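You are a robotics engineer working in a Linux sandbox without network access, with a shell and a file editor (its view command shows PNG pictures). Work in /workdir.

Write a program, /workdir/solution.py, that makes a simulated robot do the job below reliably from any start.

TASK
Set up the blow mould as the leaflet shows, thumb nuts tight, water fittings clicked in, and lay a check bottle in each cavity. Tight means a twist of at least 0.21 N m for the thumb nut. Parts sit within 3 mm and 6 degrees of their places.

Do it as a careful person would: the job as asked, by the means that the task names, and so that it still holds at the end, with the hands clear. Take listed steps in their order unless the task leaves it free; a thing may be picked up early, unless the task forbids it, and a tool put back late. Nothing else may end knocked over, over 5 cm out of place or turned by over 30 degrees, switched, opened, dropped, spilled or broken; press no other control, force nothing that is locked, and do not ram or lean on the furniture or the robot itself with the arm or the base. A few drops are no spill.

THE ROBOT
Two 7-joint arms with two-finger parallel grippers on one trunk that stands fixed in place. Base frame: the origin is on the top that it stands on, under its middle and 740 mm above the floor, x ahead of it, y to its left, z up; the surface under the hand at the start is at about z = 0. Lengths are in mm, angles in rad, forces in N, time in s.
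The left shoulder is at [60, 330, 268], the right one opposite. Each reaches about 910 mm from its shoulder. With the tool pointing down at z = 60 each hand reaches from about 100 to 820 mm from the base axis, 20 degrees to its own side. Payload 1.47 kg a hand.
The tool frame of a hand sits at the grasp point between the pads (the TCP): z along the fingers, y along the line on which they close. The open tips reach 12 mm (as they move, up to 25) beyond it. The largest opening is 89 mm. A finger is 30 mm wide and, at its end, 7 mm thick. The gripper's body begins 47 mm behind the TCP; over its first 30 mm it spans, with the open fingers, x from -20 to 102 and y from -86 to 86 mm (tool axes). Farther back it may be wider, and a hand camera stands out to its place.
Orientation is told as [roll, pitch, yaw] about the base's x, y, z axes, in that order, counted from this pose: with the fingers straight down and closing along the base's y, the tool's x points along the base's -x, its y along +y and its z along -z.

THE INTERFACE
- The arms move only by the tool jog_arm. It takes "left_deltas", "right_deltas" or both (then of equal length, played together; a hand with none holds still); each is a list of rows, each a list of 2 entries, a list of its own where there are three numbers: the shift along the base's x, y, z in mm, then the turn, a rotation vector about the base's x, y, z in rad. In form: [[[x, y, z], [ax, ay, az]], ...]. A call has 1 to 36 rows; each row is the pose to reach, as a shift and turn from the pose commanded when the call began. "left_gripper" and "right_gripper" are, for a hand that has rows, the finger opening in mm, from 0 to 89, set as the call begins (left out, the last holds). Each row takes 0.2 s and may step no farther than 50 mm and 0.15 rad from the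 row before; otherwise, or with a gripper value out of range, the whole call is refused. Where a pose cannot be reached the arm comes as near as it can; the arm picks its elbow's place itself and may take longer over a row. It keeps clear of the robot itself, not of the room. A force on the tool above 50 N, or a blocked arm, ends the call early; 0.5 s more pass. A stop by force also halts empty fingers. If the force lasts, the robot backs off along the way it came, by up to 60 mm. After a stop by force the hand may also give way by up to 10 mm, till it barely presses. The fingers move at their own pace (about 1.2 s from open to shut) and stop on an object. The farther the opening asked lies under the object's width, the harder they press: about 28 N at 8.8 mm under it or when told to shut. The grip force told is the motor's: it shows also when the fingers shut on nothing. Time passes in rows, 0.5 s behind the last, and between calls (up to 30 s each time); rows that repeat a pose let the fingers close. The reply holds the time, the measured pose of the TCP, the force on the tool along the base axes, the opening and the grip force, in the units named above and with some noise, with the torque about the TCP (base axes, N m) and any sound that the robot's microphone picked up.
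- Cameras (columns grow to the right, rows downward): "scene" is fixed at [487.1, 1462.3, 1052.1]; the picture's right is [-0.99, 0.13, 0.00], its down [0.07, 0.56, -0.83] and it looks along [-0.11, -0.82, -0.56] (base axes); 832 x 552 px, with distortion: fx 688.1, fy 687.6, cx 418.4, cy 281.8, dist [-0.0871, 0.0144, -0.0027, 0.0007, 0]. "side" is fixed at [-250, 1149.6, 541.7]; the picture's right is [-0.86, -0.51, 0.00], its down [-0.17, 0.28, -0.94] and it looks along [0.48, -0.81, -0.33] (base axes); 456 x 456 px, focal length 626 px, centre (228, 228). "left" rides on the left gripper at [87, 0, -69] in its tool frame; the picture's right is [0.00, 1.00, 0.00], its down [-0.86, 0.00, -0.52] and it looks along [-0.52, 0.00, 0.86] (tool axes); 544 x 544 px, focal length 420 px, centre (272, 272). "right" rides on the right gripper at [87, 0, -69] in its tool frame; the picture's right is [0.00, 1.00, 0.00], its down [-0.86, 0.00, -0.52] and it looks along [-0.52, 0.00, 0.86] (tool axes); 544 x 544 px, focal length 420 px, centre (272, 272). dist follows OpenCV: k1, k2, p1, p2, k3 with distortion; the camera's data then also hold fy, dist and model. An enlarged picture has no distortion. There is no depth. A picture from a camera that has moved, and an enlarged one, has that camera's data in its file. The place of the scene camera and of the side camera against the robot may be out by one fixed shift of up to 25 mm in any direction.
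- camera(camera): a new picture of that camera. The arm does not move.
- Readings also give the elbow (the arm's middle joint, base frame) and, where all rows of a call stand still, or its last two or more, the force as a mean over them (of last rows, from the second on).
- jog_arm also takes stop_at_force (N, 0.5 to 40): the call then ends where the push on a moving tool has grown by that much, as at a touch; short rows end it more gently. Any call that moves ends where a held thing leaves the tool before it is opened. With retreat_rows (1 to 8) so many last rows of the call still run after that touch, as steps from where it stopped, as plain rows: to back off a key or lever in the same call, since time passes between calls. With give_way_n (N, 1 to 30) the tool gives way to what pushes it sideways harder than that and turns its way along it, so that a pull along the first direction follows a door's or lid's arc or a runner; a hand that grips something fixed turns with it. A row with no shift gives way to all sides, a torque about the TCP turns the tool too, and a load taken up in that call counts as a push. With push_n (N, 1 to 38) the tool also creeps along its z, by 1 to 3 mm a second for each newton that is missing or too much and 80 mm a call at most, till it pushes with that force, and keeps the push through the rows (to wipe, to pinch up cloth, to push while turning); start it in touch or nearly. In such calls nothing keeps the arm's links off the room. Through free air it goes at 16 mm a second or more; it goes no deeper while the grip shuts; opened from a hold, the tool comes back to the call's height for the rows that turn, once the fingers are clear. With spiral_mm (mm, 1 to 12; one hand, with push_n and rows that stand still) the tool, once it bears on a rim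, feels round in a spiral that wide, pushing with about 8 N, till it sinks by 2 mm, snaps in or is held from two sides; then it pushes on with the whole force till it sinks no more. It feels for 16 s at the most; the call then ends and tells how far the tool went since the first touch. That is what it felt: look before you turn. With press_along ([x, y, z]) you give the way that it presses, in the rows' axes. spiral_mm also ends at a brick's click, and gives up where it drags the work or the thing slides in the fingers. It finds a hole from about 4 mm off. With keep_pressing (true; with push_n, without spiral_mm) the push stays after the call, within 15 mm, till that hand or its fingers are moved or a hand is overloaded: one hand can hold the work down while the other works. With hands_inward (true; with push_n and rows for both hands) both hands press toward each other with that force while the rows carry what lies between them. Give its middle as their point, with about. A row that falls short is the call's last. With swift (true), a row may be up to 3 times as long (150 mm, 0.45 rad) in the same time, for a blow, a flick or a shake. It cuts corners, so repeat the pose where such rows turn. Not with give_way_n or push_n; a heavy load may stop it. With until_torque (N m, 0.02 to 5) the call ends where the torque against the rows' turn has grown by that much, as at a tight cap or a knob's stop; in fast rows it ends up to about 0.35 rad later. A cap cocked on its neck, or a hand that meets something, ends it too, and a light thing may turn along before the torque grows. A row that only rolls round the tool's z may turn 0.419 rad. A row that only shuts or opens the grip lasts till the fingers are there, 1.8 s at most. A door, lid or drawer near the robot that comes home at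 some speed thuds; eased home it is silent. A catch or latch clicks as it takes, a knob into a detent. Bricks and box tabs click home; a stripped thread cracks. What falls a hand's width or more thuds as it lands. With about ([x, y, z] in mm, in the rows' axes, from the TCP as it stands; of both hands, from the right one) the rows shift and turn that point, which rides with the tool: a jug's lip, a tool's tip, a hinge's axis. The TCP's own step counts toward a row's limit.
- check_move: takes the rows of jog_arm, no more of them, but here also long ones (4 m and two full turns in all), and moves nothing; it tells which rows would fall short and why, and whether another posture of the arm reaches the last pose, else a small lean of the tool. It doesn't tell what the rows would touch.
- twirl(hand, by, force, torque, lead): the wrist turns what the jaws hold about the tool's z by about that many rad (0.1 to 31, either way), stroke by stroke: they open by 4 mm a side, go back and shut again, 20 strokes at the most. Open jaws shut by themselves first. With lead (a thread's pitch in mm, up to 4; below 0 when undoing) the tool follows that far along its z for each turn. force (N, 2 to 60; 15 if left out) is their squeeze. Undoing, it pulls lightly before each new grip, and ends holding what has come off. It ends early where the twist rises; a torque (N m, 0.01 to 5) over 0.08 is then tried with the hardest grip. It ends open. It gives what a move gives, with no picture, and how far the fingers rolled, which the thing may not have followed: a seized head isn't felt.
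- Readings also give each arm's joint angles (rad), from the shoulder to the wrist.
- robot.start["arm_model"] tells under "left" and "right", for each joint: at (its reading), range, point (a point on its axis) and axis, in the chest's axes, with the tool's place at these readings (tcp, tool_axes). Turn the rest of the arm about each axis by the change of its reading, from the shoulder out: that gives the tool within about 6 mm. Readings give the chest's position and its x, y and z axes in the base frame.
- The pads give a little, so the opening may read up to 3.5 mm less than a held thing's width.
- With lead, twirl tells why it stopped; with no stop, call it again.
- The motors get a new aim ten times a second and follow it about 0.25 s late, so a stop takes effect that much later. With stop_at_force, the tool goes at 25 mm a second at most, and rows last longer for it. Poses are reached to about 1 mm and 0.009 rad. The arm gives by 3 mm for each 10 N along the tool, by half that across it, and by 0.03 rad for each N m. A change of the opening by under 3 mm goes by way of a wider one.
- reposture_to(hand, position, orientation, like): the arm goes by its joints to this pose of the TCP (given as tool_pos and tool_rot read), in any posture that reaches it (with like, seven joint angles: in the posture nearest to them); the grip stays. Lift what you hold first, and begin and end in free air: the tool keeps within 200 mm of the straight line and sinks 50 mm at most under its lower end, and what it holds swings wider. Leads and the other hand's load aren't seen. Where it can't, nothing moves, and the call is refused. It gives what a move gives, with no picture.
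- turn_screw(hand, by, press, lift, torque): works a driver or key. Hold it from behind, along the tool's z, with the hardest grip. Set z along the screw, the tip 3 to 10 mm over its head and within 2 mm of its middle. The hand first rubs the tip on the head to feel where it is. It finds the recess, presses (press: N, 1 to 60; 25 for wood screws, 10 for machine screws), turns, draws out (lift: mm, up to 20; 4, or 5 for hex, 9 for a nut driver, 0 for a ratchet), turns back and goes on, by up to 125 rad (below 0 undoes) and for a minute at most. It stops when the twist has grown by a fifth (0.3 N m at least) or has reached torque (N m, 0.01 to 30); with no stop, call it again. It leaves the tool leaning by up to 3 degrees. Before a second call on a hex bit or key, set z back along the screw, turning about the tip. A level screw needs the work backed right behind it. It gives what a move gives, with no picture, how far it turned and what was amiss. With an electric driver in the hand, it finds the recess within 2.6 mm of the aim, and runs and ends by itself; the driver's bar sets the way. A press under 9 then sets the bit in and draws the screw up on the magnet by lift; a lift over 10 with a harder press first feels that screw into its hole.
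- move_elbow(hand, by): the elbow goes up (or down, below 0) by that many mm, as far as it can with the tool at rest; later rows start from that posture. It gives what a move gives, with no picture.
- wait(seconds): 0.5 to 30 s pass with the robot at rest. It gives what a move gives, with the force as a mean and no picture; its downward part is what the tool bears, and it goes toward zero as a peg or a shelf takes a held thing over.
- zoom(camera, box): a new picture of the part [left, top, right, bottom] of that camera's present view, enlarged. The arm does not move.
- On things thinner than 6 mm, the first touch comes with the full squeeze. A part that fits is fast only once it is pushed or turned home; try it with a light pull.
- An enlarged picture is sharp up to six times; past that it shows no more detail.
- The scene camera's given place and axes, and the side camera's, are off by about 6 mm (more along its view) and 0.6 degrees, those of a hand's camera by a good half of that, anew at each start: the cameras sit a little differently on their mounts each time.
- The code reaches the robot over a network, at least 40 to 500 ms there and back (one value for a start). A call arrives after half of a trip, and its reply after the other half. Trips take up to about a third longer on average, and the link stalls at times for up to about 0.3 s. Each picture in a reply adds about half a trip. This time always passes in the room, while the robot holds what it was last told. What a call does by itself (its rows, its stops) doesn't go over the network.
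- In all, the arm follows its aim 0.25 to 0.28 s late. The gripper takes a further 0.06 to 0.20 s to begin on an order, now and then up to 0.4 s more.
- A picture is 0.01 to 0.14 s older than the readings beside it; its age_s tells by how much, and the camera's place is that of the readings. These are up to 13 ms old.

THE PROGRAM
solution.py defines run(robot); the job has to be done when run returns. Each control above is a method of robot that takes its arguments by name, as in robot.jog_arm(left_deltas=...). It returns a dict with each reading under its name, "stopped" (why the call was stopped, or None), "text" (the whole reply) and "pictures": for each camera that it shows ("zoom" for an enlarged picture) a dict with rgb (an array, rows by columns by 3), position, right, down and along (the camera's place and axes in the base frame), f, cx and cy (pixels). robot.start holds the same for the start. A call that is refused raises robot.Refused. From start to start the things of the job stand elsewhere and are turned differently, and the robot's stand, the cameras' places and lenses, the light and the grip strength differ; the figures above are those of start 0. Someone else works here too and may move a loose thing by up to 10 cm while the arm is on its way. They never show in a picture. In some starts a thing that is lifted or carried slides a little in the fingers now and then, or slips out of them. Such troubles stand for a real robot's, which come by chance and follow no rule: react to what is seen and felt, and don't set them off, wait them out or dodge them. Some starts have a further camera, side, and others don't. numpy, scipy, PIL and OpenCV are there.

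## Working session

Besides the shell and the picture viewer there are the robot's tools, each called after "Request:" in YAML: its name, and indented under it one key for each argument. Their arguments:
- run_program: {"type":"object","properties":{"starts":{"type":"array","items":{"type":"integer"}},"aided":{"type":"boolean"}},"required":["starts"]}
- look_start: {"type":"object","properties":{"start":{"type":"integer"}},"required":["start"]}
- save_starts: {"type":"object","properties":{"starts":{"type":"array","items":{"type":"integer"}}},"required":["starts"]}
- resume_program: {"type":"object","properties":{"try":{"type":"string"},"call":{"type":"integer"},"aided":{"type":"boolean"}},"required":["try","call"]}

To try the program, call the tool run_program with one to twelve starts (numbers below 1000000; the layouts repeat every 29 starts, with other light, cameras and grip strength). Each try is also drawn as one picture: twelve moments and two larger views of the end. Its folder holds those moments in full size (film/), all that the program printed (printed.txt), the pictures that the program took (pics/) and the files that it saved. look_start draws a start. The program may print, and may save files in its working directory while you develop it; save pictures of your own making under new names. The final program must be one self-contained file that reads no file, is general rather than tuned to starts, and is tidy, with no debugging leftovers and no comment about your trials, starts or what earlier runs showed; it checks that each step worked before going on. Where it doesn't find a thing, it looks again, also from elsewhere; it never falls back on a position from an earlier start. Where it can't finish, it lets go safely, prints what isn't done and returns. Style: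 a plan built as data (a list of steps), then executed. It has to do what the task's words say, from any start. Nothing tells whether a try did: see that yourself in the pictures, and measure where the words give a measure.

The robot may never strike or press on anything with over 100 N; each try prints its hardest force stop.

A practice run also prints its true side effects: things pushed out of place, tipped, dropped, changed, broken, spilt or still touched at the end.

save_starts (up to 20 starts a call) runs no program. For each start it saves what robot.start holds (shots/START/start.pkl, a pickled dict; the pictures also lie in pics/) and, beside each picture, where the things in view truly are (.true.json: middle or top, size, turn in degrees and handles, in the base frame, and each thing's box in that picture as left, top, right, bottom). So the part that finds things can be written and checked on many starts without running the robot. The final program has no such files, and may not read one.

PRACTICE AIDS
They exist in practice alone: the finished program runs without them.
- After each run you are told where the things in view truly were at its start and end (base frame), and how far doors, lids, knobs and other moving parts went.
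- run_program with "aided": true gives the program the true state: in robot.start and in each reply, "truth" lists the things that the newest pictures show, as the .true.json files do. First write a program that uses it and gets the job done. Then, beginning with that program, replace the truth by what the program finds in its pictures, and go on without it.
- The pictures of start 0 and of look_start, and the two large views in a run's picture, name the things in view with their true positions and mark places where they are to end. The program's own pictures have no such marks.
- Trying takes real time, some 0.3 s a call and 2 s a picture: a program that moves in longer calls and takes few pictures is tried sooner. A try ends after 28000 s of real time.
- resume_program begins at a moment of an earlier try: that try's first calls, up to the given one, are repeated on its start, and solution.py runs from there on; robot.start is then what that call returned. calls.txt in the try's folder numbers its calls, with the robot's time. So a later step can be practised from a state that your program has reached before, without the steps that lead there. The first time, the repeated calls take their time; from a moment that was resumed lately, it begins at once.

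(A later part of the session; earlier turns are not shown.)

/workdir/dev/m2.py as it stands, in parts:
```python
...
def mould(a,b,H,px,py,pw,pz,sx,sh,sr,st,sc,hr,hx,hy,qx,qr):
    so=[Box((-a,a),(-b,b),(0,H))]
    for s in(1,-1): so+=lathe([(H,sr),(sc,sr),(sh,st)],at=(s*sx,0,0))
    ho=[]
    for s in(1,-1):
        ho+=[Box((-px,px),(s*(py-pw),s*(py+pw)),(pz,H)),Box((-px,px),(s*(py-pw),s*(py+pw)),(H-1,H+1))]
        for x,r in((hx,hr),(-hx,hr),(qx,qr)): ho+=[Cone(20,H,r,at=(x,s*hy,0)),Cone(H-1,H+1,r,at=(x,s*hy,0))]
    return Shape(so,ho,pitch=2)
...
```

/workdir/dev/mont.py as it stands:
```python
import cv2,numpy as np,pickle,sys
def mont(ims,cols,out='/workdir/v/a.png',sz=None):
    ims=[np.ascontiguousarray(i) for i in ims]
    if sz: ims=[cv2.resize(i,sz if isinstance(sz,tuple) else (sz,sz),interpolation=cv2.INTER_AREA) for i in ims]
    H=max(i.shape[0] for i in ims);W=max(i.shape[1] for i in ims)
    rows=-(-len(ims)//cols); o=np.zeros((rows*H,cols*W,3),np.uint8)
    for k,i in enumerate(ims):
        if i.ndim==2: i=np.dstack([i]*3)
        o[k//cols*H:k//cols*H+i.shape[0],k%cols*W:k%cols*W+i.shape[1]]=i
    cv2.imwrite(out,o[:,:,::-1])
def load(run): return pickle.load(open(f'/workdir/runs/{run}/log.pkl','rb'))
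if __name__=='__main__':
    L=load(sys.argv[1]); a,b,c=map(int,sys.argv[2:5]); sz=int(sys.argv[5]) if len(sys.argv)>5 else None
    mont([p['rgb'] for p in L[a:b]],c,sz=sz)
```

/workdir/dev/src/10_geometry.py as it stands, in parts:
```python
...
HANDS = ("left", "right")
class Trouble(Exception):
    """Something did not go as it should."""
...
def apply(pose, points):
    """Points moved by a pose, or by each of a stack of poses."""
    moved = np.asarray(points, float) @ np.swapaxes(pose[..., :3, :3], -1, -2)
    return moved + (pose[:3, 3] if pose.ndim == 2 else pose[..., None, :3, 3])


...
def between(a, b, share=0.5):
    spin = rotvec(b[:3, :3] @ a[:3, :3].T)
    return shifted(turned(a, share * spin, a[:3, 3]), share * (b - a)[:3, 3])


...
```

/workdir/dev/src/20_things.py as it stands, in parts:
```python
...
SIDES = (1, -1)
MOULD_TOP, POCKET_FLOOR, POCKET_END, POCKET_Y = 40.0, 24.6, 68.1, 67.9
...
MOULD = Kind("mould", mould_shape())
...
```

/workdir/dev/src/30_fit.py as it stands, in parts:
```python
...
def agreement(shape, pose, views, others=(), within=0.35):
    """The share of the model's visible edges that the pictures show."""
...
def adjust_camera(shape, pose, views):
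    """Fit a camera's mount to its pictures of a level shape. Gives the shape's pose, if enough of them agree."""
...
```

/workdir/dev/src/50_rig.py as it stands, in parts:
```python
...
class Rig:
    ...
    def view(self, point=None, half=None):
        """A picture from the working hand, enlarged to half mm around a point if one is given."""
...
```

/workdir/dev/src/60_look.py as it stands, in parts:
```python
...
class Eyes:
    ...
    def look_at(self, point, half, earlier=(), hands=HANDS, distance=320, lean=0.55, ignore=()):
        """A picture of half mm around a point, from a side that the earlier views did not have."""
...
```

```bash
cd /workdir; cat dev/src/40_arm.py dev/src/50_rig.py
```

```text
# ---------------------------------------------------------------- the arms' build

HAND_DOWN = np.diag([-1.0, 1.0, -1.0])
CAMERA = frame((87, 0, -69), np.array([[0, 1, 0], [-0.8551, 0, -0.5185], [-0.5185, 0, 0.8551]]).T)
FOCAL, PIXELS = 420.0, 544
PAD_HALF_WIDTH, PAD_LENGTH, WIDEST = 15.5, 38.0, 89.0
SWIVELS = np.array([0, 0.5, -0.5, 1.0, -1.0, 1.5, -1.5])

# The links of the right arm with all joints at zero: joint, radius, and a path from the base's axis.
LINKS = ((1, 50, [(0, 0, 268), (0, 95, 268), (0, 85, 330), (0, 0, 430)]),
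         (2, 47, [(0, 0, 460), (52, 0, 561)]),
         (3, 45, [(52, -75, 561), (-25, 0, 680)]),
         (4, 45, [(-25, 0, 720), (-25, -45, 830), (-25, -55, 903), (-25, 25, 903)]),
         (5, 40, [(-25, 0, 903), (-101, 0, 895), (-101, 0, 985)]))


def tip(gap):
    """How far the finger tips reach beyond the TCP."""
    return np.sqrt(55 ** 2 - (gap / 2 - 9) ** 2) - 30


@functools.cache
def fingers(gap):
    y, z = gap / 2, tip(gap)
    return Kind("fingers", Shape([box for s in SIDES for box in (
        Box((-PAD_HALF_WIDTH, PAD_HALF_WIDTH), (s * y, s * (y + 7)), (z - 40, z)),
        Box((-8, 8), (s * y, s * (y + 12.5)), (z - 40, z - 8)),
        Box((-13, 13), (s * (y + 1), s * (y + 17)), (z - 54, z - 38)),
        Box((-13, 13), (s * (y + 17), s * (y + 30)), (z - 75, z - 48)),
        Box((-13, 13), (s * (y + 30), s * max(y + 43, 52)), (z - 85, z - 58)))], pitch=3.0))


PALM = Shape([Box((-20, 32), (-52, 52), (-100, -46)), Box((-35, 38), (-52, 52), (-155, -100)),
              Box((76, 112), (-13, 13), (-98, -65)), Box((38, 90), (-10, 10), (-128, -92)),
              Box((-56, -32), (-15, 15), (-118, -82))], pitch=8.0)
PALM_BALLS = np.array([(5, -25, -75, 31), (5, 25, -75, 31), (0, -20, -125, 39), (0, 20, -125, 39),
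                       (94, 0, -82, 23), (60, 0, -108, 15), (-42, 0, -100, 20), (0, 0, -15, 22)], float)


class Arm:
    """Kinematics for stacks of joint angles."""

    def __init__(self, start, hand):
        model = start["arm_model"][hand]
        chest = np.array(start["chest position"])
        self.limits, self.points, self.axes = np.array(model["range"]), model["point"] + chest, unit(model["axis"])
        self.tool = frame(model["tcp"] + chest, turn(rotvec(np.transpose(model["tool_axes"]))))
        links, self.tool = self.links(-np.array(model["at"]))
        self.points, self.axes = self.joints(links)
        self.base = self.points[0] * (1, 1, 0)
        self.mirror = np.where(np.arange(7) % 2, 1, np.sign(self.axes[0, 2]))
        balls = [(joint, radius, a + t * (np.subtract(b, a))) for joint, radius, path in LINKS
                 for a, b in zip(path, path[1:]) for t in steps(0, 1, 45 / norm(np.subtract(b, a)))]
        self.ball_joints = np.array([b[0] for b in balls] + [6] * len(PALM_BALLS))
        self.ball_radii = np.array([b[1] for b in balls] + list(PALM_BALLS[:, 3]))
        self.ball_points = np.vstack([self.base + np.array([b[2] for b in balls]) * (1, self.mirror[0], 1),
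                                      apply(self.tool, PALM_BALLS[:, :3])])
        apart = self.ball_joints - self.ball_joints[:, None]
        self.ball_pairs = np.nonzero((apart >= 3) | ((apart == 2) & (self.ball_joints[:, None] == 4)))

    def links(self, q):
        """How each link is moved from where it is with all joints at zero, and the tool's pose."""
        moves = np.zeros((*q.shape, 4, 4))
        spins = turn((q[..., None] * self.axes).reshape(-1, 3)).reshape(*q.shape, 3, 3)
        moves[..., :3, :3], moves[..., 3, 3] = spins, 1
        moves[..., :3, 3] = self.points - (spins @ self.points[..., None])[..., 0]
        for i in range(1, 7):
            moves[..., i, :, :] = moves[..., i - 1, :, :] @ moves[..., i, :, :]
        return moves, moves[..., 6, :, :] @ self.tool

    def joints(self, links):
        spins = links[..., :3, :3]
        return (spins @ self.points[..., None])[..., 0] + links[..., :3, 3], (spins @ self.axes[..., None])[..., 0]

    def pose(self, q):
        return self.links(q)[1]

    def balls(self, q):
        """The centres of the balls that stand for the arm and the hand."""
        links = self.links(q)[0][..., self.ball_joints, :, :]
        return (links[..., :3, :3] @ self.ball_points[..., None])[..., 0] + links[..., :3, 3]

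    def own_clearance(self, balls):
        a, b = self.ball_pairs
        return (norm(balls[..., a, :] - balls[..., b, :], axis=-1) - self.ball_radii[a] - self.ball_radii[b]).min(-1)

    def solve(self, poses, q):
        """Joint angles for the poses, found from q with its third angle kept, and which of them are usable."""
        q, free = q.copy(), [0, 1, 3, 4, 5, 6]
        active = np.arange(len(q))
        for _ in range(30):
            links, tools = self.links(q[active])
            miss = np.hstack([(poses[active, :3, 3] - tools[:, :3, 3]) / 300,
                              rotvec(poses[active, :3, :3] @ tools[:, :3, :3].transpose(0, 2, 1))])
            points, axes = self.joints(links)
            rows = np.concatenate([np.cross(axes, tools[:, None, :3, 3] - points) / 300, axes], -1)[:, free]
            step = np.linalg.solve(rows @ rows.transpose(0, 2, 1) + 1e-3 * np.eye(6), rows @ miss[..., None])[..., 0]
            q[active[:, None], free] += step / np.maximum(1, abs(step).max(1, keepdims=True) / 0.5)
            active = active[norm(miss, axis=1) > 2e-3]
            if not len(active):
                break
        q[:, [0, 4, 6]] = (q[:, [0, 4, 6]] + np.pi) % (2 * np.pi) - np.pi
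        usable = ((q > self.limits[:, 0] + 0.06) & (q < self.limits[:, 1] - 0.06)).all(1) & (q[:, 3] > 0.6)
        usable[active] = False
        return q, usable

    def seeds(self, poses, swivel):
        """Joint angles from which to solve: elbow up, the arm turned toward the wrist."""
        wrist = poses[:, :3, 3] - 247 * poses[:, :3, 2] - self.base
        azimuth = np.arctan2(wrist[:, 1], wrist[:, 0])
        q = np.tile([0, -0.1, swivel, 1.9, 0, 1.3, 0], (len(poses), 1))
        q[:, 0] = azimuth - swivel
        left = rotvec(self.pose(q * self.mirror)[:, :3, :3].transpose(0, 2, 1) @ poses[:, :3, :3])
        q[:, 6] = left[:, 2]
        return q * self.mirror
# ---------------------------------------------------------------- the room and the robot in it

WALL = 770.0
CRUISE = 75.0       # on its way the hand stays above this height, and so above any loose part


class Room:
    """The bench and the things on it, as far as they are known."""

    def __init__(self, arms):
        self.things = [Thing(ARM_COLUMN, frame(arm.base)) for arm in arms] + [Thing(POLE, frame())]

    def all_of(self, *kinds):
        return [thing for thing in self.things if thing.kind in kinds]

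    def besides(self, *some):
        return [thing for thing in self.things if thing not in some]

    def distance(self, points, ignore=(), reach=20.0, bench=True):
        """How far each point is from the nearest thing, up to reach."""
        flat = points.reshape(-1, 3)
        x, y, z = columns = flat.T.copy()
        d = np.minimum(np.minimum(z if bench else reach, WALL - x), reach)
        least, most = columns.min(1, initial=np.inf), columns.max(1, initial=-np.inf)
        for thing in self.besides(*ignore):
            corners, margin = apply(thing.pose, thing.shape.corners), reach + thing.kind.berth
            low, high = corners.min(0) - margin, corners.max(0) + margin
            if (least < high).all() and (most > low).all():
                near = np.flatnonzero((z < high[2]) & (y > low[1]) & (y < high[1]) & (x > low[0]) & (x < high[0]))
                to_thing = thing.shape.bulk_distance(apply(inv(thing.pose), flat[near]))
                d[near] = np.minimum(d[near], to_thing - thing.kind.berth)
        return d.reshape(points.shape[:-1])

    def touch(self, thing):
        """The gap between a thing and the rest, below zero where they overlap."""
        skin = apply(thing.pose, thing.shape.skin)
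        near = [other for other in self.besides(thing)
                if norm(other.middle - thing.middle) < other.shape.radius + thing.shape.radius + 10]
        return min([skin[:, 2].min()] + [o.shape.distance(apply(inv(o.pose), skin)).min() for o in near])


class Rig:
    """The robot. One hand works at a time while the other is parked."""

    def __init__(self, robot):
        self.robot, self.reading = robot, robot.start
        self.arms = {hand: Arm(robot.start, hand) for hand in HANDS}
        self.cameras = {hand: Camera(np.eye(4)) for hand in HANDS}
        self.aims = {hand: self.tool(hand) for hand in HANDS}
        self.room = Room(self.arms.values())
        self.parking = {}
        for hand, side in zip(HANDS, SIDES):
            self.parking[hand] = self.arms[hand].mirror * (side * 1.4, -0.2, 0, 1.8, 0, 1.5, 0)
        self.parked, self.hand = set(), HANDS[0]
        self.held, self.grasp, self.held_gap = None, None, 0.0

    # ---- readings

    def tool(self, hand=None):
        hand = hand or self.hand
        axes = Rotation.from_euler("xyz", self.reading[f"{hand}_tool_rot"]).as_matrix() @ HAND_DOWN
        return frame(self.reading[f"{hand}_tool_pos"], axes)

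    def joints(self, hand=None):
        return np.array(self.reading[f"{hand or self.hand}_joint angles"])

    @property
    def gap(self):
        return self.reading[f"{self.hand}_finger_gap"]

    @property
    def force(self):
        return np.array(self.reading[f"{self.hand}_contact_force"])

    @property
    def aim(self):
        return self.aims[self.hand]

    # ---- single calls

    def command(self, name, aim, **arguments):
        """Make a call that should leave the working hand at aim."""
        try:
            self.reading = getattr(self.robot, name)(**arguments)
        except self.robot.Refused as refusal:
            raise Trouble(f"{name} was refused: {refusal}") from refusal
        fell_short = self.reading["stopped"] or "out of reach" in self.reading["text"]
        self.aims[self.hand] = self.tool() if fell_short or aim is None else aim
        if self.held:
            self.held.pose = self.tool() @ inv(self.grasp)
            if self.gap < self.held_gap - 4:
                thing, self.held = self.held, None
                raise Lost(thing, "slipped out of the fingers")
        return self.reading

    def rows(self, pose, pace):
        shift, spin = pose[:3, 3] - self.aim[:3, 3], rotvec(pose[:3, :3] @ self.aim[:3, :3].T)
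        count = int(np.clip(np.ceil(max(norm(shift) / pace, norm(spin) / 0.12)), 1, 36))
        return {f"{self.hand}_deltas": [[(shift * k / count).tolist(), (spin * k / count).tolist()]
                                        for k in range(1, count + 1)]}

    def glide(self, pose, pace=25.0, **options):
        """Move in a straight line by pace mm a row. Tells whether the move ran to its end."""
        start, way = self.aim, (pose - self.aim)[:3, 3]
        reply = self.command("jog_arm", pose, **self.rows(pose, pace), **options)
        if "on the row's line" in reply["text"]:
            self.aims[self.hand] = between(start, pose, (self.tool() - start)[:3, 3] @ way / (way @ way + 1e-9))
        return not reply["stopped"] and "out of reach" not in reply["text"]

    def rise(self, way=Z):
        """Draw the hand, with what it holds, up to where it can travel."""
        lowest = apply(self.aim, self.load())[:, 2].min()
        if lowest < CRUISE - 1:
            self.glide(shifted(self.aim, way * (CRUISE - lowest) / way[2]), 12)

    def can_glide(self, pose):
        return "fall short" not in self.robot.check_move(**self.rows(pose, 25.0))["text"]

    def stand(self, rows, aim=None, **options):
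        """Rows that stand still."""
        return self.command("jog_arm", aim, **{f"{self.hand}_deltas": [[[0, 0, 0], [0, 0, 0]]] * rows}, **options)

    def jaws(self, gap):
        self.stand(1, self.aim, **{f"{self.hand}_gripper": float(np.clip(gap, 0, WIDEST))})

    def view(self, point=None, half=None):
        """A picture from the working hand, enlarged to half mm around a point if one is given."""
        camera = self.cameras[self.hand]
        if point is None:
            picture = self.robot.camera(camera=self.hand)["pictures"][self.hand]
        else:
            p = apply(inv(self.tool() @ CAMERA @ camera.correction), point)
            size = int(np.clip(2 * FOCAL * half / p[2], PIXELS / 6, PIXELS))
            corner = np.clip(PIXELS / 2 + FOCAL * p[:2] / p[2] - size / 2, 0, PIXELS - size).astype(int)
            picture = self.robot.zoom(camera=self.hand, box=[*corner.tolist(), *(corner + size).tolist()])
            picture = picture["pictures"]["zoom"]
        balls = [ball for hand, arm in self.arms.items()
                 for ball, joint in zip(zip(arm.balls(self.joints(hand)), arm.ball_radii), arm.ball_joints)
                 if joint < 4 or hand != self.hand]
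        return View(picture, camera, [Thing(fingers(round(self.gap)), self.tool())], balls)

    # ---- clearances

    def arm_clearance(self, hand, q):
        """The room that the links have, for a stack of postures, with the other arm parked."""
        arm, other = self.arms[hand], HANDS[hand == "left"]
        balls, outer = arm.balls(q), (arm.ball_joints >= 3) & (arm.ball_joints <= 5)
        to_room = self.room.distance(balls[:, outer], reach=75) - arm.ball_radii[outer]
        parked = self.arms[other].balls(self.parking[other])
        to_other = norm(balls[:, :, None] - parked, axis=-1) - arm.ball_radii[:, None] - arm.ball_radii
        return np.minimum.reduce([arm.own_clearance(balls), to_room.min(1) - 5, to_other.min((1, 2)) - 15])

    def hand_clearance(self, poses, gap, ignore=(), reach=20.0):
        """The room that the hand has, for a stack of poses."""
        to_fingers = self.room.distance(apply(poses, fingers(round(gap)).shape.skin), ignore, reach)
        to_palm = self.room.distance(apply(poses, PALM.skin), ignore, reach + 3) - 3
        return np.minimum(to_fingers.min(1), to_palm.min(1))

    def postures(self, hand, *stations):
        """For each run through the stations (stacks of poses): the posture at the first, and a cost of the run."""
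        arm, count = self.arms[hand], len(stations[0])
        best, costs = np.zeros((count, 7)), np.full(count, np.inf)
        for swivel in SWIVELS:
            wanted = np.flatnonzero(costs > abs(swivel))
            q, first = arm.seeds(stations[0][wanted], swivel), None
            cost = np.full(len(wanted), abs(swivel))
            for poses in stations:
                last, (q, usable) = q, arm.solve(poses[wanted], q)
                usable &= first is None or abs(q - last).max(1) < 1.0
                room = np.full(len(q), -np.inf)
                room[usable] = self.arm_clearance(hand, q[usable])
                to_stop = np.minimum(q - arm.limits[:, 0], arm.limits[:, 1] - q).min(1)
                cost += np.where(room < 2, np.inf, np.maximum(0, 1 - room / 25))
                cost += 2 * np.maximum(0, 0.3 - to_stop) + np.maximum(0, 1.0 - q[:, 3])
                first = q if first is None else first
            better = cost < costs[wanted]
            best[wanted[better]], costs[wanted[better]] = first[better], cost[better]
        return best, costs

    # ---- travelling

    def load(self):
        """Points of the working hand and of what it holds, in the tool's frame."""
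        points = [fingers(round(self.gap)).shape.skin[::3], PALM.skin]
        if self.held:
            points.append(apply(inv(self.grasp), self.held.shape.skin))
        return np.vstack(points)

    def leeway(self, q):
        points = apply(self.arms[self.hand].pose(q), self.load())
        to_room = self.room.distance(points, [self.held], 25).min(1)
        return np.minimum.reduce([to_room, points[..., 2].min(1) - CRUISE + 15, self.arm_clearance(self.hand, q) + 5])

    def route(self, goal):
        """Postures from here to the goal, as low as will do, between which the joints may move evenly."""
        arm, ends = self.arms[self.hand], np.array([self.joints(), goal])
        needed = min(15, self.leeway(ends).min() - 2)
        middle = self.parking[self.hand].copy()
        middle[[0, 6]] = ends.mean(0)[[0, 6]]
        for detour, lift in itertools.product(([], [middle]), (0, 25, 60, 110, 180, 260)):
            raised, usable = arm.solve(shifted(arm.pose(ends), Z * lift), ends)
            raised = np.where(usable[:, None] & (abs(raised - ends) < 1.5).all(1, keepdims=True), raised, ends)
            way = [ends[0], raised[0], *detour, raised[1], ends[1]]
            legs = [(a, b) for a, b in zip(way, way[1:]) if abs(a - b).max() > 0.005] or [ends]
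            if all(self.leeway(np.linspace(a, b, 2 + int(abs(a - b).max() / 0.06))).min() > needed for a, b in legs):
                return [q for a, b in legs for q in np.linspace(a, b, 2 + int(abs(a - b)[:6].max() / 1.1))[1:]]
        raise Trouble("the arm finds no clear way")

    def travel(self, hand, goal, pose=None):
        """Bring a hand to a posture, after parking the other. With pose, the tool ends exactly there."""
        other = HANDS[hand == "left"]
        if other not in self.parked:
            self.hand = other
            self.follow(self.route(self.parking[other]))
            self.parked.add(other)
        self.hand = hand
        self.parked.discard(hand)
        self.follow(self.route(goal), pose)

    def follow(self, route, last_pose=None):
        for q in route:
            pose = last_pose if q is route[-1] and last_pose is not None else self.arms[self.hand].pose(q)
            angles = Rotation.from_matrix(pose[:3, :3] @ HAND_DOWN).as_euler("xyz")
            reply = self.command("reposture_to", pose, hand=self.hand, position=pose[:3, 3].tolist(),
                                 orientation=angles.tolist(), like=q.tolist())
            if reply["stopped"]:
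                raise Trouble(f"the arm was stopped on its way: {reply['stopped']}")
```

```bash
cd /workdir; cat dev/src/60_look.py dev/src/70_grasp.py dev/src/90_plan.py
```

```text
# ---------------------------------------------------------------- looking about

def looking_poses(point, distances, leans, yaws):
    """Tool poses whose camera looks at a point, leaning from the vertical by each of the leans."""
    poses = []
    for distance, lean, yaw in itertools.product(distances, leans, yaws):
        camera = frame(axes=turn(Z * yaw) @ turn(Y * (0.545 - lean)) @ HAND_DOWN) @ frame(axes=CAMERA[:3, :3])
        poses.append(shifted(camera, point - distance * camera[:3, 2]) @ inv(CAMERA))
    return np.array(poses)


class Eyes:
    """Finds things with the hand cameras and keeps the room up to date."""

    def __init__(self, rig):
        self.rig, self.room, self.bench, self.mould = rig, rig.room, None, None
        self.doubts = []
        self.mould_for = {}     # the mould's pose by each arm's own measure

    def go_look(self, poses, costs, hands=HANDS):
        """Bring a hand to the best of some looking poses that it can reach."""
        rig, options = self.rig, []
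        clear = (rig.hand_clearance(poses, WIDEST) > 14) & (apply(poses, PALM.skin)[..., 2].min(1) > CRUISE + 60)
        for hand in hands:
            postures, strain = rig.postures(hand, poses)
            way = abs(postures - rig.joints(hand)).max(1)
            total = np.where(clear, costs + 0.5 * strain + 0.08 * way + 0.5 * (hand != rig.hand), np.inf)
            options += [(total[i], hand, postures[i]) for i in np.flatnonzero(np.isfinite(total))]
        for _, hand, posture in sorted(options, key=lambda option: option[0])[:6]:
            with contextlib.suppress(Trouble):
                rig.travel(hand, posture)
                if rig.gap < WIDEST - 3:
                    rig.jaws(WIDEST)
                return
        raise Trouble("no hand gets to a place from which to look")

    def look_at(self, point, half, earlier=(), hands=HANDS, distance=320, lean=0.55, ignore=()):
        """A picture of half mm around a point, from a side that the earlier views did not have."""
        poses = looking_poses(point, [distance], (0.25, 0.545, 0.8), circle(12))
        eyes = (poses @ CAMERA)[:, :3, 3]
        marks = point + np.vstack([8 * sphere(8), ring(0 * Z, 20, 12)[:, :3]])
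        marks = marks[self.room.distance(marks, ignore) > 0]
        seen = in_sight(np.tile(marks, (len(eyes), 1)), np.repeat(eyes, len(marks), 0), self.room.besides(*ignore))
        costs = 0.3 * (~seen).reshape(len(eyes), -1).sum(1) + 1.5 * abs(np.arccos(unit(eyes - point)[:, 2]) - lean)
        for view in earlier:
            costs += 3 * np.maximum(0, 0.8 - np.arccos(np.clip(unit(eyes - point) @ unit(view.eye - point), -1, 1)))
        self.go_look(poses, costs, hands)
        return self.rig.view(point, half)

    def look_down(self, x, y, height=500.0, yaw=0.0):
        """A wide picture of the bench around a spot."""
        leans, yaws = (0, 0.2, 0.4), yaw + np.array([0, 0.3, -0.3, 0.7, -0.7, 1.5, -1.5, np.pi])
        costs = np.add.outer(4 * np.array(leans), 1.5 * abs(yaws - yaw)).ravel()
        self.go_look(looking_poses(np.array([x, y, 0.0]), [height], leans, yaws), costs,
                     [HANDS[y < 0]] if self.mould is None else HANDS)
        return self.rig.view()

    def fit_flat(self, kind, pose, views, span):
        """How well, and at what level pose within span mm of a guess, a large thing suits the views."""
        others = [thing for thing in self.room.things if thing.kind is not kind or kind is BAR]
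        near = [shifted(turned(pose, Z * t, pose[:3, 3]), shift) for t in (-0.04, 0, 0.04)
                for shift in grid(*[steps(-span, span, 4)] * 2, [0])]
        pose = scan(kind.shape, pose, np.array(near), views, 2.5, others)
        pose = refine(kind.shape, pose, views, ON_LEVEL, others, (6, 4, 3))
        return agreement(kind.shape, pose, views, others, 2.5), pose

    def find_flat(self, overview, kind, height, level=0.0):
        """Add the large flat thing whose top, at that height, shows in the overview as a grey oblong."""
        top = kind.shape.solids[0]
        for spot in overview.oblongs(*(top.high - top.low)[:2], height, self.room.all_of(MOULD, TRAY, BAR)):
            fits = [self.fit_flat(kind, spot @ frame(Z * level, turn(Z * yaw)), overview.views, 24)
                    for yaw in ((0,) if kind is BAR else (0, np.pi))]
            score, pose = max(fits, key=lambda fit: fit[0])
            if score > 0.55:
                self.room.things.append(Thing(kind, pose))
                return self.room.things[-1]
        return None

    def calibrate(self, wide_views):
        """Fit the mounts of both cameras, and the mould's pose, to pictures of the mould."""
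        for hand, side in zip(HANDS[::-1], SIDES[::-1]):
            camera, views = self.rig.cameras[hand], []
            for x, y, lean in ((0, 100, 0.25), (-40, 0, 0.8), (40, -60, 0.545)):
                point = apply(self.mould.pose, (x, side * y, MOULD_TOP + 10))
                views.append(self.look_at(point, 200, views, [hand], distance=260, lean=lean))
            pose = adjust_camera(MOULD.shape, self.mould.pose, views + [v for v in wide_views if v.camera is camera])
            if min(agreement(MOULD.shape, pose, [view]) for view in views) < 0.5:
                raise Trouble(f"the {hand} camera's pictures of the mould do not agree")
            self.mould_for[hand] = pose
        self.mould.pose = between(*self.mould_for.values())

    def survey(self):
        """Find the mould, calibrate the cameras on it, and find everything else."""
        views = [self.look_down(290, y) for y in (-130, 130)]
        for view in views:
            view.camera.tint = bench_tint([view])
        for more in ((), (-380, 380), (0,)):
            views += [self.look_down(330, y) for y in more]
            self.mould = self.find_flat(Overview(views), MOULD, MOULD_TOP)
            if self.mould:
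                break
        else:
            raise Trouble("the mould is not to be seen")
        middle = self.mould.pose[1, 3]
        views += [self.look_down(310, middle + y) for y in (500, 250, 0, -250, -500)]
        for camera in self.rig.cameras.values():
            camera.tint = bench_tint([view for view in views if view.camera is camera])
        behind = frame(self.mould.pose[:3, 3] + 260 * X, LEAFLET_LEAN)
        leaflet = Thing(LEAFLET, self.fit_flat(LEAFLET, behind, views, 40)[1])
        self.room.things.append(leaflet)
        self.calibrate(views)
        leaflet.pose = self.fit_flat(LEAFLET, leaflet.pose, views, 12)[1]
        overview = Overview(views)
        self.bench = overview.bench()
        tray = self.find_flat(overview, TRAY, 18)
        bars = [self.find_flat(overview, BAR, 20, level=16) for _ in range(BAR.count)]
        if all(bars):
            rest = frame((bars[0].middle + bars[1].middle) * (0.5, 0.5, 0), bars[0].pose[:3, :3])
            self.room.things.append(Thing(BAR_REST, refine(BAR_REST.shape, rest, views, ON_LEVEL, bars, (5, 3, 2))))
        for y in (-40, 40) if tray else ():
            self.check_lead([BOTTLE], apply(tray.pose, (73, y, 42)))
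        self.gather(views)

    def missing(self):
        return [kind for kind in (*SMALL_KINDS, BAR) if len(self.room.all_of(kind)) < kind.count]

    def inspect(self, kinds, point):
        """Look at a point from two or three sides, and tell what is there."""
        radius, views, thing = max(kind.shape.radius for kind in kinds), [], None
        for lean in (0.55, 0.55, 0.25):
            aim = thing.middle if thing else point
            views.append(self.look_at(aim, 28 + radius, views, [self.rig.hand] if views else HANDS, lean=lean))
            if len(views) > 1:
                thing = identify(kinds, point, views, self.room)
                if thing and thing.merit > CERTAIN and thing.is_level:
                    break
        return thing

    def check_lead(self, kinds, point):
        """Add the thing that is at a point to the room, or keep it in mind if it is doubtful."""
        with contextlib.suppress(Trouble):
            thing = self.inspect(kinds, point)
            if thing and thing.merit > LIKELY:
                self.room.things.append(thing)
                return thing
            self.doubts += [thing] if thing else []
        return None

    def gather(self, views):
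        """Inspect what the views show besides the known things, until no part is missing."""
        masks = [unexplained(view, self.room, self.bench) for view in views]
        for cue in masks[0]:
            duds = []
            while len(duds) < 5:
                kinds = [kind for kind in self.missing() if cue in (kind.colour.replace("clear", "grey"), "sharp")]
                leads = [(area, self.aim_point(view, pixel)) for view, mask in zip(views, masks)
                         for area, pixel in blobs(view, mask[cue]) if kinds and area > 30]
                leads = [lead for lead in leads if all(norm(lead[1] - dud) > 20 for dud in duds)]
                if not leads:
                    break
                point = max(leads, key=lambda lead: lead[0])[1]
                thing = self.check_lead(kinds, point)
                if thing is None:
                    duds.append(point)
                    continue
                for view, mask in zip(views, masks):
                    covered = view.silhouette([thing], 5)
                    for layer in mask.values():
                        layer &= ~covered

    def aim_point(self, view, pixel):
        """Where on a pixel's ray a small thing would be, lying on what is there."""
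        points = view.on_level(np.tile(pixel, (40, 1)), np.linspace(100, 0, 40)[:, None])
        below = points - Z * 17
        return points[np.argmax(self.room.distance(below, self.room.all_of(ARM_COLUMN, POLE, LEAFLET)) < 0)]
# ---------------------------------------------------------------- planning how to move a thing

DEPTHS = (4, 5.5, 7, 9, 11, 14, 17, 20, 24, 29)     # how far the finger tips reach onto a thing
OFFSETS = (0, 5, -5, 9, -9, 12, -12)                # how far the pads stand aside
STEEPEST = 1.62

Grip = namedtuple("Grip", "cost pose width")                # the tool's pose in the thing's frame
Stop = namedtuple("Stop", "cost place opening posture")     # the thing's pose at one end of a move
Move = namedtuple("Move", "cost hand grip start end")


@functools.cache
def grips(kind):
    """Every way to hold a kind. The cost grows as the hold gets shorter, shallower or more lopsided."""
    found = []
    for hold, pitch in itertools.product(kind.holds, np.arange(24) * np.pi / 12):
        z = turn(hold.axis * pitch) @ -Z
        axes = np.column_stack([np.cross(hold.axis, z), hold.axis, z])
        patch, middle = hold.patch @ axes, kind.shape.middle @ axes
        for depth, offset in itertools.product(DEPTHS, OFFSETS):
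            front = patch[:, 2].min() + depth
            reached = patch[(patch[:, 2] < front - 0.5) & (patch[:, 2] > front - PAD_LENGTH)]
            origin = np.array([reached[:, 0].mean() + offset, 0, front - tip(hold.width)])
            touched = reached[abs(reached[:, 0] - origin[0]) < PAD_HALF_WIDTH - 2]
            if len(touched) > 5:
                centre = touched.mean(0)
                cost = 3 / norm(touched.std(0)) + 3 / (front - centre[2]) + 0.02 * norm(centre - middle)
                found.append(Grip(cost + 0.04 * abs(offset), frame(axes @ origin, axes), hold.width))
    return found


def fits_in_hand(kind, grip):
    skin = apply(inv(grip.pose), kind.shape.skin)
    return fingers(round(grip.width)).shape.bulk_distance(skin).min() > -0.7 and PALM.bulk_distance(skin).min() > 4


def is_axial(grip):
    return grip.pose[2, 2] < -0.999 and norm(grip.pose[:2, 3]) < 0.1


def way_out(tools):
    """The most upward direction in the plane of the pads."""
    return unit(Z - tools[..., 2, 1:2] * tools[..., :3, 1])


def hover_over(tools, places, kind):
    """The tool poses, on the way out, at which the hand and what it holds are high enough to travel."""
    hand = np.vstack([fingers(20).shape.corners, PALM.corners])
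    lowest = np.minimum(apply(tools, hand)[..., 2].min(-1), apply(places, kind.shape.corners)[..., 2].min(-1))
    way = way_out(tools)
    return shifted(tools, way * (np.maximum(CRUISE - lowest, 25) / way[..., 2])[..., None])


def tilt_cost(tools):
    tilt = np.arccos(np.clip(-tools[..., 2, 2], -1, 1))
    return np.where((tilt < STEEPEST) & (abs(tools[..., 2, 1]) < 0.8), 0.8 * tilt + abs(tools[..., 2, 1]), np.inf)


def squared(thing):
    """A thing's pose, with a round one turned about its axis so that its y axis is level."""
    if not thing.kind.is_round:
        return thing.pose
    z = thing.pose[:3, 2]
    y = unit(np.cross(z, X) if abs(z[2]) > 0.997 else np.cross(Z, z))
    return frame(thing.pose[:3, 3], np.column_stack([np.cross(y, z), y, z]))


class Planner:
    """Chooses the hand, the grip and the postures with which a thing goes from one place to another."""

    def __init__(self, rig, eyes):
        self.rig, self.room, self.eyes = rig, rig.room, eyes
        self.failed = []        # the hands and tool poses that did not work

    def elbow_room(self, thing, grip, places, spares):
        """For each place: a cost for how tight it is for the hand, and the best opening of the jaws."""
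        tools = places @ grip.pose
        costs, openings = tilt_cost(tools), np.zeros(len(tools))
        left = np.flatnonzero(np.isfinite(costs) & (apply(tools, PALM.corners)[..., 2].min(1) > 4))
        shut = self.rig.hand_clearance(tools[left], grip.width, [thing], 7) if len(left) else np.zeros(0)
        left, shut, room = left[shut > 0.8], shut[shut > 0.8], np.zeros(len(tools))
        for spare in spares if len(left) else ():
            way = np.array([shifted(tools[left], way_out(tools[left]) * d) for d in (0, 14, 35, 70)])
            clear = self.rig.hand_clearance(way.reshape(-1, 4, 4), grip.width + 2 * spare, [thing], 7)
            clear = np.minimum(clear.reshape(len(way), -1).min(0), np.minimum(shut, spare))
            better = clear > room[left]
            room[left[better]], openings[left[better]] = clear[better], grip.width + 2 * spare
        return np.where(room > 0.8, costs + np.maximum(0, 6 - room) ** 2 / 16, np.inf), openings

    def best_stop(self, hand, thing, grip, places, costs, openings):
        usable = np.flatnonzero(np.isfinite(costs))
        tools = places[usable] @ grip.pose
        postures, strain = self.rig.postures(hand, hover_over(tools, places[usable], thing.kind), tools)
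        total = costs[usable] + strain + 0.08 * abs(postures - self.rig.joints(hand)).max(1)
        for other_hand, tool in self.failed:
            alike = norm(rotvec(tools[:, :3, :3] @ tool[:3, :3].T), axis=1) < 0.35
            total += 1.5 * (other_hand == hand) * (alike & (norm(tools[:, :3, 3] - tool[:3, 3], axis=1) < 20))
        i = total.argmin()
        return Stop(total[i], places[usable[i]], openings[usable[i]], postures[i])

    def roomy_grips(self, thing, starts, ends, axial):
        """The grips, good ones first, for which the hand has room at both ends of a move."""
        choice = [grip for grip in grips(thing.kind) if is_axial(grip) or not axial]
        poses = np.array([grip.pose for grip in choice])[:, None]
        bounds = [grip.cost for grip in choice] + tilt_cost(starts @ poses).min(1) + tilt_cost(ends @ poses).min(1)
        for grip in (choice[i] for i in bounds.argsort() if np.isfinite(bounds[i])):
            at_start = self.elbow_room(thing, grip, starts, (7, 4.5, 3))
            if np.isfinite(at_start[0].min()) and fits_in_hand(thing.kind, grip):
                at_end = self.elbow_room(thing, grip, ends, (5, 3))
                if np.isfinite(at_end[0].min()):
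                    yield grip.cost + at_start[0].min() + at_end[0].min(), grip, at_start, at_end

    def direct(self, thing, ends, axial=False):
        """The best move that takes a thing to one of some poses, if there is one."""
        starts, moves = squared(thing) @ np.array(thing.kind.likes), []
        options = self.roomy_grips(thing, starts, ends, axial)
        for round_ in range(8):
            batch = sorted(itertools.islice(options, 24), key=lambda option: option[0])
            for cost, grip, at_start, at_end in batch:
                if moves and cost > min(moves)[0] - 0.5:
                    break
                for hand in HANDS:
                    start = self.best_stop(hand, thing, grip, starts, *at_start)
                    end = np.isfinite(start.cost) and self.best_stop(hand, thing, grip, ends, *at_end)
                    if end and np.isfinite(end.cost):
                        total = grip.cost + start.cost + end.cost + 0.3 * (hand != self.rig.hand)
                        moves.append(Move(total + 1e-9 * len(moves), hand, grip, start, end))
            if not batch or (moves and min(moves).cost < 5 + round_):
                break
        return min(moves, default=None)

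    def free_spots(self, thing):
        """A few spots on the bench that have much room around them and suit both arms."""
        low, high = self.eyes.bench
        spots = grid(steps(140, 520, 20), steps(low[1] + 120, high[1] - 120, 20), [10])
        room = self.room.distance(spots, [thing], thing.shape.radius + 90, bench=False) - thing.shape.radius
        reaches = np.array([norm(spots - arm.base, axis=1) for arm in self.rig.arms.values()])
        merits = room - 0.15 * abs(reaches.min(0) - 390) - 0.1 * np.maximum(0, reaches.max(0) - 680)
        merits -= 0.04 * norm(spots - thing.middle, axis=1) + 1000 * (room < 12)
        for _ in range(3):
            best = spots[merits.argmax()]
            merits[norm(spots - best, axis=1) < 150] = -np.inf
            yield best * (1, 1, 0)

    def resting_places(self, thing):
        """For each way to rest that is no worse than the present one, and each free spot: the poses there."""
        kind = thing.kind
        tilt = angle(thing.pose[:3, :3] @ kind.rests[0], Z)
        for up in (up for up in kind.rests if up is kind.rests[0] or angle(up, kind.rests[0]) < tilt + 0.4):
            rolls = kind.likes[::12] if kind.is_round and not up[2] else kind.likes[:1]
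            poses = np.array([frame(axes=turn(Z * yaw) @ turn(swing(up, Z))) @ roll
                              for yaw in circle(12) for roll in rolls])
            centred = -apply(poses, kind.shape.middle[None])[:, 0] * (1, 1, 0)
            poses = shifted(poses, centred - np.outer(apply(poses, kind.shape.corners)[..., 2].min(1), Z))
            for spot in self.free_spots(thing):
                yield shifted(poses, spot)

    def moves(self, thing, ends, axial, regrasps=2):
        """The moves that take a thing to one of some poses, by way of the bench where one will not do."""
        move = self.direct(thing, ends, axial)
        if move or not regrasps:
            return [move] if move else []
        pose = thing.pose
        for places in self.resting_places(thing):
            move = self.direct(thing, places)
            if move:
                thing.pose = move.end.place
                rest = self.moves(thing, ends, axial, regrasps - 1)
                thing.pose = pose
                if rest:
                    return [move, *rest]
        return []
# ---------------------------------------------------------------- the plan

# place: the part's pose in the mould's frame. entry: how far above it the part meets its seat's rim.
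Step = namedtuple("Step", "name kind place entry action")
BLUE_SIDE, RED_SIDE = SIDES
BOTTLE_LIE = turn(Y * np.pi / 2)
INSERT_TOP = POCKET_FLOOR + INSERT_HEIGHT


def insert_step(kind, x, side, action):
    return Step(f"{kind.name} on the {side_name(side)} side", kind, frame((x, side * POCKET_Y, POCKET_FLOOR)),
                INSERT_HEIGHT if kind is BODY else MOULD_TOP - POCKET_FLOOR, action)


def stud_step(kind, end, height, entry, action):
    return Step(f"{kind.name} on the {'far' if end > 0 else 'near'} stud", kind, frame((end * STUD_X, 0, height)),
                entry, action)


def hole_step(kind, x, side, spigot, action):
    return Step(f"{kind.name} on the {side_name(side)} side", kind, frame((x, side * HOLE_Y, MOULD_TOP - spigot)),
                spigot, action)


def side_name(side):
    return "blue" if side == BLUE_SIDE else "red"


PLAN = [
    *(insert_step(BASE, -49.25, side, "push_to_end") for side in SIDES),
    *(insert_step(NECK, 44.75, side, "push_to_end") for side in SIDES),
    *(insert_step(BODY, -4.5, side, "set_in") for side in SIDES),
    *(stud_step(BAR, end, MOULD_TOP + 4.1, 22.5, "lay_on_stud") for end in SIDES),
    *(stud_step(NUT, end, MOULD_TOP + 8.1, 10.1, "screw_down") for end in SIDES),
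    hole_step(BLUE, PORT_X, BLUE_SIDE, 11, "click_in"),
    hole_step(RED, PORT_X, RED_SIDE, 11, "click_in"),
    *(hole_step(BUSH, -side * GUIDE_X, side, 12.9, "set_in") for side in SIDES),
    *(hole_step(PIN, side * GUIDE_X, side, 12.8, "set_in") for side in SIDES),
    *(Step(f"check bottle on the {side_name(side)} side", BOTTLE,
           frame((-37.3, side * POCKET_Y, INSERT_TOP), BOTTLE_LIE), 23, "lay_in_cavity") for side in SIDES),
]
```

```bash
cd /workdir; cat dev/build.py dev/lib.py dev/x_log.py dev/x_survey.py dev/t_plan.py
```

```text
import glob,sys
def source(): return '\n\n'.join(open(f).read().rstrip('\n')+'\n' for f in sorted(glob.glob('/workdir/dev/src/*.py')))
if __name__=='__main__':
    s=source()
    if len(sys.argv)>1: s+="\nexec(open('/workdir/dev/%s').read())\n"%sys.argv[1]
    open('/workdir/solution.py','w').write(s); print(len(s.split('\n')),'lines')
import sys,time,pickle,glob; sys.path.insert(0,'/workdir/dev')
for _f in sorted(glob.glob('/workdir/dev/src/*.py')): exec(compile(open(_f).read(),_f,'exec'))
from mont import mont,load
np.set_printoptions(precision=2,suppress=True,linewidth=200)
CORR0={'left':frame([-.64,-3.15,7.04],turn(np.array([1.24,.68,6.39])*1e-3)),'right':frame([-.79,1.54,0],turn(np.array([-.16,.39,-.19])*1e-3))}
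def bright(view,s=1): return cv2.resize((255*(view.rgb/255.)**.7).astype(np.uint8),None,fx=s,fy=s)
def draw(view,shape,pose,im=None,col=(0,255,0),others=(),s=1):
    if im is None: im=bright(view,s)
    e=view.visible_edges(shape,pose,others)
    for u in view.project(apply(pose,e[:,:3])): cv2.circle(im,tuple(((u+.5)*s-.5).round().astype(int).tolist()),1,col,-1)
    return im
def startpkl(s): return pickle.load(open(f'/workdir/shots/{s}/start.pkl','rb'))
ALLK={k.name:k for k in (*SMALL_KINDS,BAR,MOULD,TRAY,BAR_REST,LEAFLET,ARM_COLUMN,POLE)}
class Log:
        if not path.endswith('.pkl'): path=glob.glob('/workdir/runs/%s*'%path)[0]+'/log.pkl'
        s.L=L=pickle.load(open(path,'rb')); s.cams={h:Camera(*c) for h,c in L['cameras'].items()}; s._v={}
        s.arms={h:Arm(L['start'],h) for h in HANDS}
    def view(s,n):
        if n not in s._v:
            d=s.L['views'][n]; g=d['given']
            pic=dict(right=g[:3,0],down=g[:3,1],along=g[:3,2],position=g[:3,3],f=d['f'],cx=d['centre'][0]+.5,cy=d['centre'][1]+.5,rgb=cv2.imdecode(d['rgb'],1))
            s._v[n]=View(pic,s.cams[d['hand']],[Thing(fingers(round(d['gap'])),d['tool'])],d['balls'])
        return s._v[n]
    def room(s,lst=None):
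        r=Room(s.arms.values()); r.things=[Thing(ALLK[n],p.copy()) for n,p in (s.L['room'] if lst is None else lst)]; return r
# dev logging hooks
import pickle,time
np.set_printoptions(precision=2,suppress=True,linewidth=200)
LOG={'views':[],'ident':[]}; T0=time.time()
def _slim(v): return dict(rgb=v.rgb,given=v.given,f=v.f,centre=v.centre,hand=v.hand,tool=v.screens[0].pose,gap=v.gap,balls=v.balls)
_view=Rig.view
def _v(self,*a,**k):
    v=_view(self,*a,**k); v.hand=self.hand; v.gap=self.gap; v.n=len(LOG['views']); d=_slim(v); d['rgb']=cv2.imencode('.png',v.rgb)[1]; LOG['views'].append(d); return v
Rig.view=_v
_identify=identify
def identify(kinds,point,views,room):
    t=time.time(); th=_identify(kinds,point,views,room)
    LOG['ident'].append(dict(kinds=[k.name for k in kinds],point=point,views=[v.n for v in views],room=[(x.kind.name,x.pose) for x in room.things],got=th and (th.kind.name,th.pose)))
    print('  identify#%d'%(len(LOG['ident'])-1),[k.name.split()[-1 if k.name.startswith(('guide','thumb','check','clamp')) else 0] for k in kinds],point.round(),'->',th and '%s %s tilt %.0f merit %.2f'%(th.kind.name,th.middle.round(1),np.degrees(angle(th.pose[:3,:3]@th.kind.rests[0],Z)),th.merit),'%.1fs'%(time.time()-t)); return th
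def save(rig):
    LOG['room']=[(x.kind.name,x.pose) for x in rig.room.things]; LOG['cameras']={h:(c.correction,c.tint) for h,c in rig.cameras.items()}; LOG['start']={k:rig.robot.start[k] for k in('arm_model','chest position')}
    pickle.dump(LOG,open('log.pkl','wb'))
exec(open('/workdir/dev/x_log.py').read())
import resource
def run(robot):
    rig=Rig(robot); eyes=Eyes(rig)
    try: eyes.survey()
    except Trouble as e: print('TROUBLE',e)
    finally: LOG['bench']=eyes.bench; save(rig)
    for h,c in rig.cameras.items(): print(h,c.correction[:3,3],rotvec(c.correction[:3,:3])*1000,c.tint,eyes.mould_for.get(h,np.eye(4))[:2,3],'%.1f'%(1000*yaw_of(eyes.mould_for.get(h,np.eye(4)))))
    print([(t.kind.name,t.pose[:3,3].round(1).tolist(),round(yaw_of(t.pose),3)) for t in rig.room.all_of(MOULD,TRAY,LEAFLET,BAR,BAR_REST)])
    print(' '*1500); print('missing',[k.name for k in eyes.missing()],'views',len(LOG['views']),'real %.0f cpu %.0f mem %d'%(time.time()-T0,time.process_time(),resource.getrusage(0).ru_maxrss/1000))
exec(open('/workdir/dev/lib.py').read())
class Rob:
    def __init__(s,l): s.start=startpkl(l)
def show(m,th):
    a,b=m.start.place@m.grip.pose,m.end.place@m.grip.pose
    return '%s c%.1f(%.1f %.1f %.1f) tilt %.0f->%.0f open %.0f tcp %s end %s'%(m.hand[0],m.cost,m.grip.cost,m.start.cost,m.end.cost,np.degrees(np.arccos(-a[2,2]*.99999)),np.degrees(np.arccos(-b[2,2]*.99999)),m.start.opening-m.grip.width,(m.grip.pose[:3,3]+tip(m.grip.width)*m.grip.pose[:3,2]).round(0),m.end.place[:3,3].round(0))
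quiet=sys.argv[1]=='q'
for run in sys.argv[1+quiet:]:
    g=Log(run); l=int(glob.glob('/workdir/runs/%s*'%run)[0].split('start')[1])%29
    rig=Rig(Rob(l)); rig.arms=g.arms; rig.room=g.room(g.L.get('surveyed')); eyes=Eyes(rig); eyes.bench=g.L['bench'] if 'bench' in g.L else np.array([[-50,-600],[650,700.]]); P=Planner(rig,eyes); room=rig.room
    mould=room.all_of(MOULD)[0]; print('==',run); T=time.time()
    for st in PLAN:
        c=[t for t in room.all_of(st.kind) if not t.placed]
        if not c: continue
        goal=mould.pose@st.place; th=min(c,key=lambda t:norm(t.middle-goal[:3,3])); t=time.time()
        ends=shifted(goal,Z*5*(st.kind is BOTTLE))@np.array(st.kind.likes)
        ms=P.moves(th,ends,st.kind is NUT)
        if not quiet or len(ms)!=1 or ms[0].cost>5 or time.time()-t>5: print('%-12s'%st.kind.name[:12],th.middle.round(0),'%.0f'%np.degrees(angle(th.pose[:3,:3]@th.kind.rests[0],Z)),'%.1fs'%(time.time()-t),' || '.join(show(m,th) for m in ms) or 'NONE',flush=True)
        th.pose=goal; th.placed=True
        if ms: rig.hand=ms[-1].hand
    print('   %.0fs'%(time.time()-T))
```

```bash
cd /workdir; python3 - <<'E'
p='dev/src/60_look.py'
s=open(p).read()
old=s[s.index("        for hand, side in zip(HANDS[::-1], SIDES[::-1]):"):s.index("        self.mould.pose = between(*self.mould_for.values())")]
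new='''        spots = ((0, 100, 0.25), (-40, 0, 0.8), (40, -60, 0.545), (0, 0, 0.25), (-30, 60, 0.545), (0, -90, 0.545))
        for hand, side in zip(HANDS[::-1], SIDES[::-1]):
            views, wide = [], [view for view in wide_views if view.camera is self.rig.cameras[hand]]
            for x, y, lean in spots:
                point = apply(self.mould.pose, (x, side * y, MOULD_TOP + 10))
                views.append(self.look_at(point, 200, views, [hand], distance=260, lean=lean))
                pose = adjust_camera(MOULD.shape, self.mould.pose, views + wide) if len(views) > 2 else None
                if pose is not None and sum(agreement(MOULD.shape, pose, [view]) > 0.5 for view in views) > 2:
                    self.mould_for[hand] = pose
                    break
            else:
                raise Trouble(f"the {hand} camera's pictures of the mould do not agree")
'''
s=s.replace(old,new)
open(p,'w').write(s)
E
python3 dev/t_plan.py 019
```

```text
== 019
base insert  [375. 320.  20.] 0 0.9s l c1.4(1.0 0.1 0.3) tilt 0->0 open 14 tcp [ 8.  0. 21.] end [256. 119.  25.]
base insert  [264. 439.  19.] 0 1.9s l c2.2(1.2 0.9 0.1) tilt 0->0 open 14 tcp [ 3.  0. 21.] end [255. -17.  25.]
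neck insert  [235. 290.  19.] 0 3.3s l c3.1(1.0 0.9 1.2) tilt 15->15 open 14 tcp [-7.  0. 22.] end [350. 118.  25.]
neck insert  [473. 440.  19.] 0 0.6s l c1.3(0.9 0.3 0.1) tilt 0->0 open 14 tcp [-8.  0. 21.] end [349. -18.  25.]
body insert  [122.  65.  19.] 0 0.9s l c1.5(0.9 0.5 0.1) tilt 0->0 open 14 tcp [ 0.  0. 21.] end [300. 119.  25.]
body insert  [126. 200.  19.] 0 3.2s r c2.2(1.0 0.4 0.5) tilt 15->15 open 14 tcp [ 2.  0. 23.] end [300. -17.  25.]
clamp bar    [449. 100.  16.] 0 1.6s r c2.1(1.6 0.1 0.4) tilt 0->0 open 14 tcp [0. 0. 0.] end [373.  50.  44.]
clamp bar    [514. 103.  16.] 0 1.4s r c2.2(1.6 0.1 0.4) tilt 0->0 open 14 tcp [0. 0. 0.] end [237.  51.  44.]
thumb nut    [ 292. -128.    8.] 21 4.4s l c5.7(2.3 2.2 0.9) tilt 11->15 open 6 tcp [-1.  0.  7.] end [460. 299.   0.] || l c2.4(1.8 0.1 0.1) tilt 0->0 open 14 tcp [0. 0. 5.] end [373.  50.  48.]
thumb nut    [ 133. -207.    7.] 0 2.8s l c4.4(2.3 2.0 0.1) tilt 0->0 open 14 tcp [-12.   0.   5.] end [460. 299.   0.] || l c2.1(1.8 0.1 0.1) tilt 0->0 open 14 tcp [0. 0. 5.] end [237.  51.  48.]
blue water f [467. -72.  18.] 0 1.8s r c1.9(1.0 0.1 0.6) tilt 0->0 open 14 tcp [ 0.  0. 15.] end [225. 179.  29.]
red water fi [ 113. -149.   18.] 0 1.4s l c1.7(1.1 0.1 0.2) tilt 0->0 open 14 tcp [ 0.  0. 18.] end [224. -77.  29.]
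guide bush   [ 395. -115.   17.] 0 1.7s r c2.0(1.3 0.2 0.1) tilt 0->0 open 14 tcp [ 5.  0. 18.] end [277. 179.  27.]
guide bush   [ 467. -363.   17.] 0 1.7s r c1.4(1.1 0.1 0.1) tilt 0->0 open 14 tcp [ 0.  0. 18.] end [332. -78.  27.]
guide pin    [ 267. -114.   36.] 35 1.0s r c2.7(1.1 1.4 0.1) tilt 35->0 open 14 tcp [-9.  0. 22.] end [333. 178.  27.]
guide pin    [132. -71.  29.] 0 0.7s r c1.2(0.7 0.3 0.1) tilt 1->0 open 14 tcp [ 0.  0. 22.] end [276. -77.  27.]
check bottle [ 382. -219.   42.] 0 7.0s r c3.1(1.3 0.3 1.6) tilt 0->0 open 14 tcp [ 4.  0. 35.] end [268. 119.  68.]
check bottle [ 383. -300.   42.] 0 6.1s r c3.3(1.3 0.2 1.8) tilt 0->0 open 14 tcp [-4.  0. 35.] end [267. -17.  68.]
   43s
```

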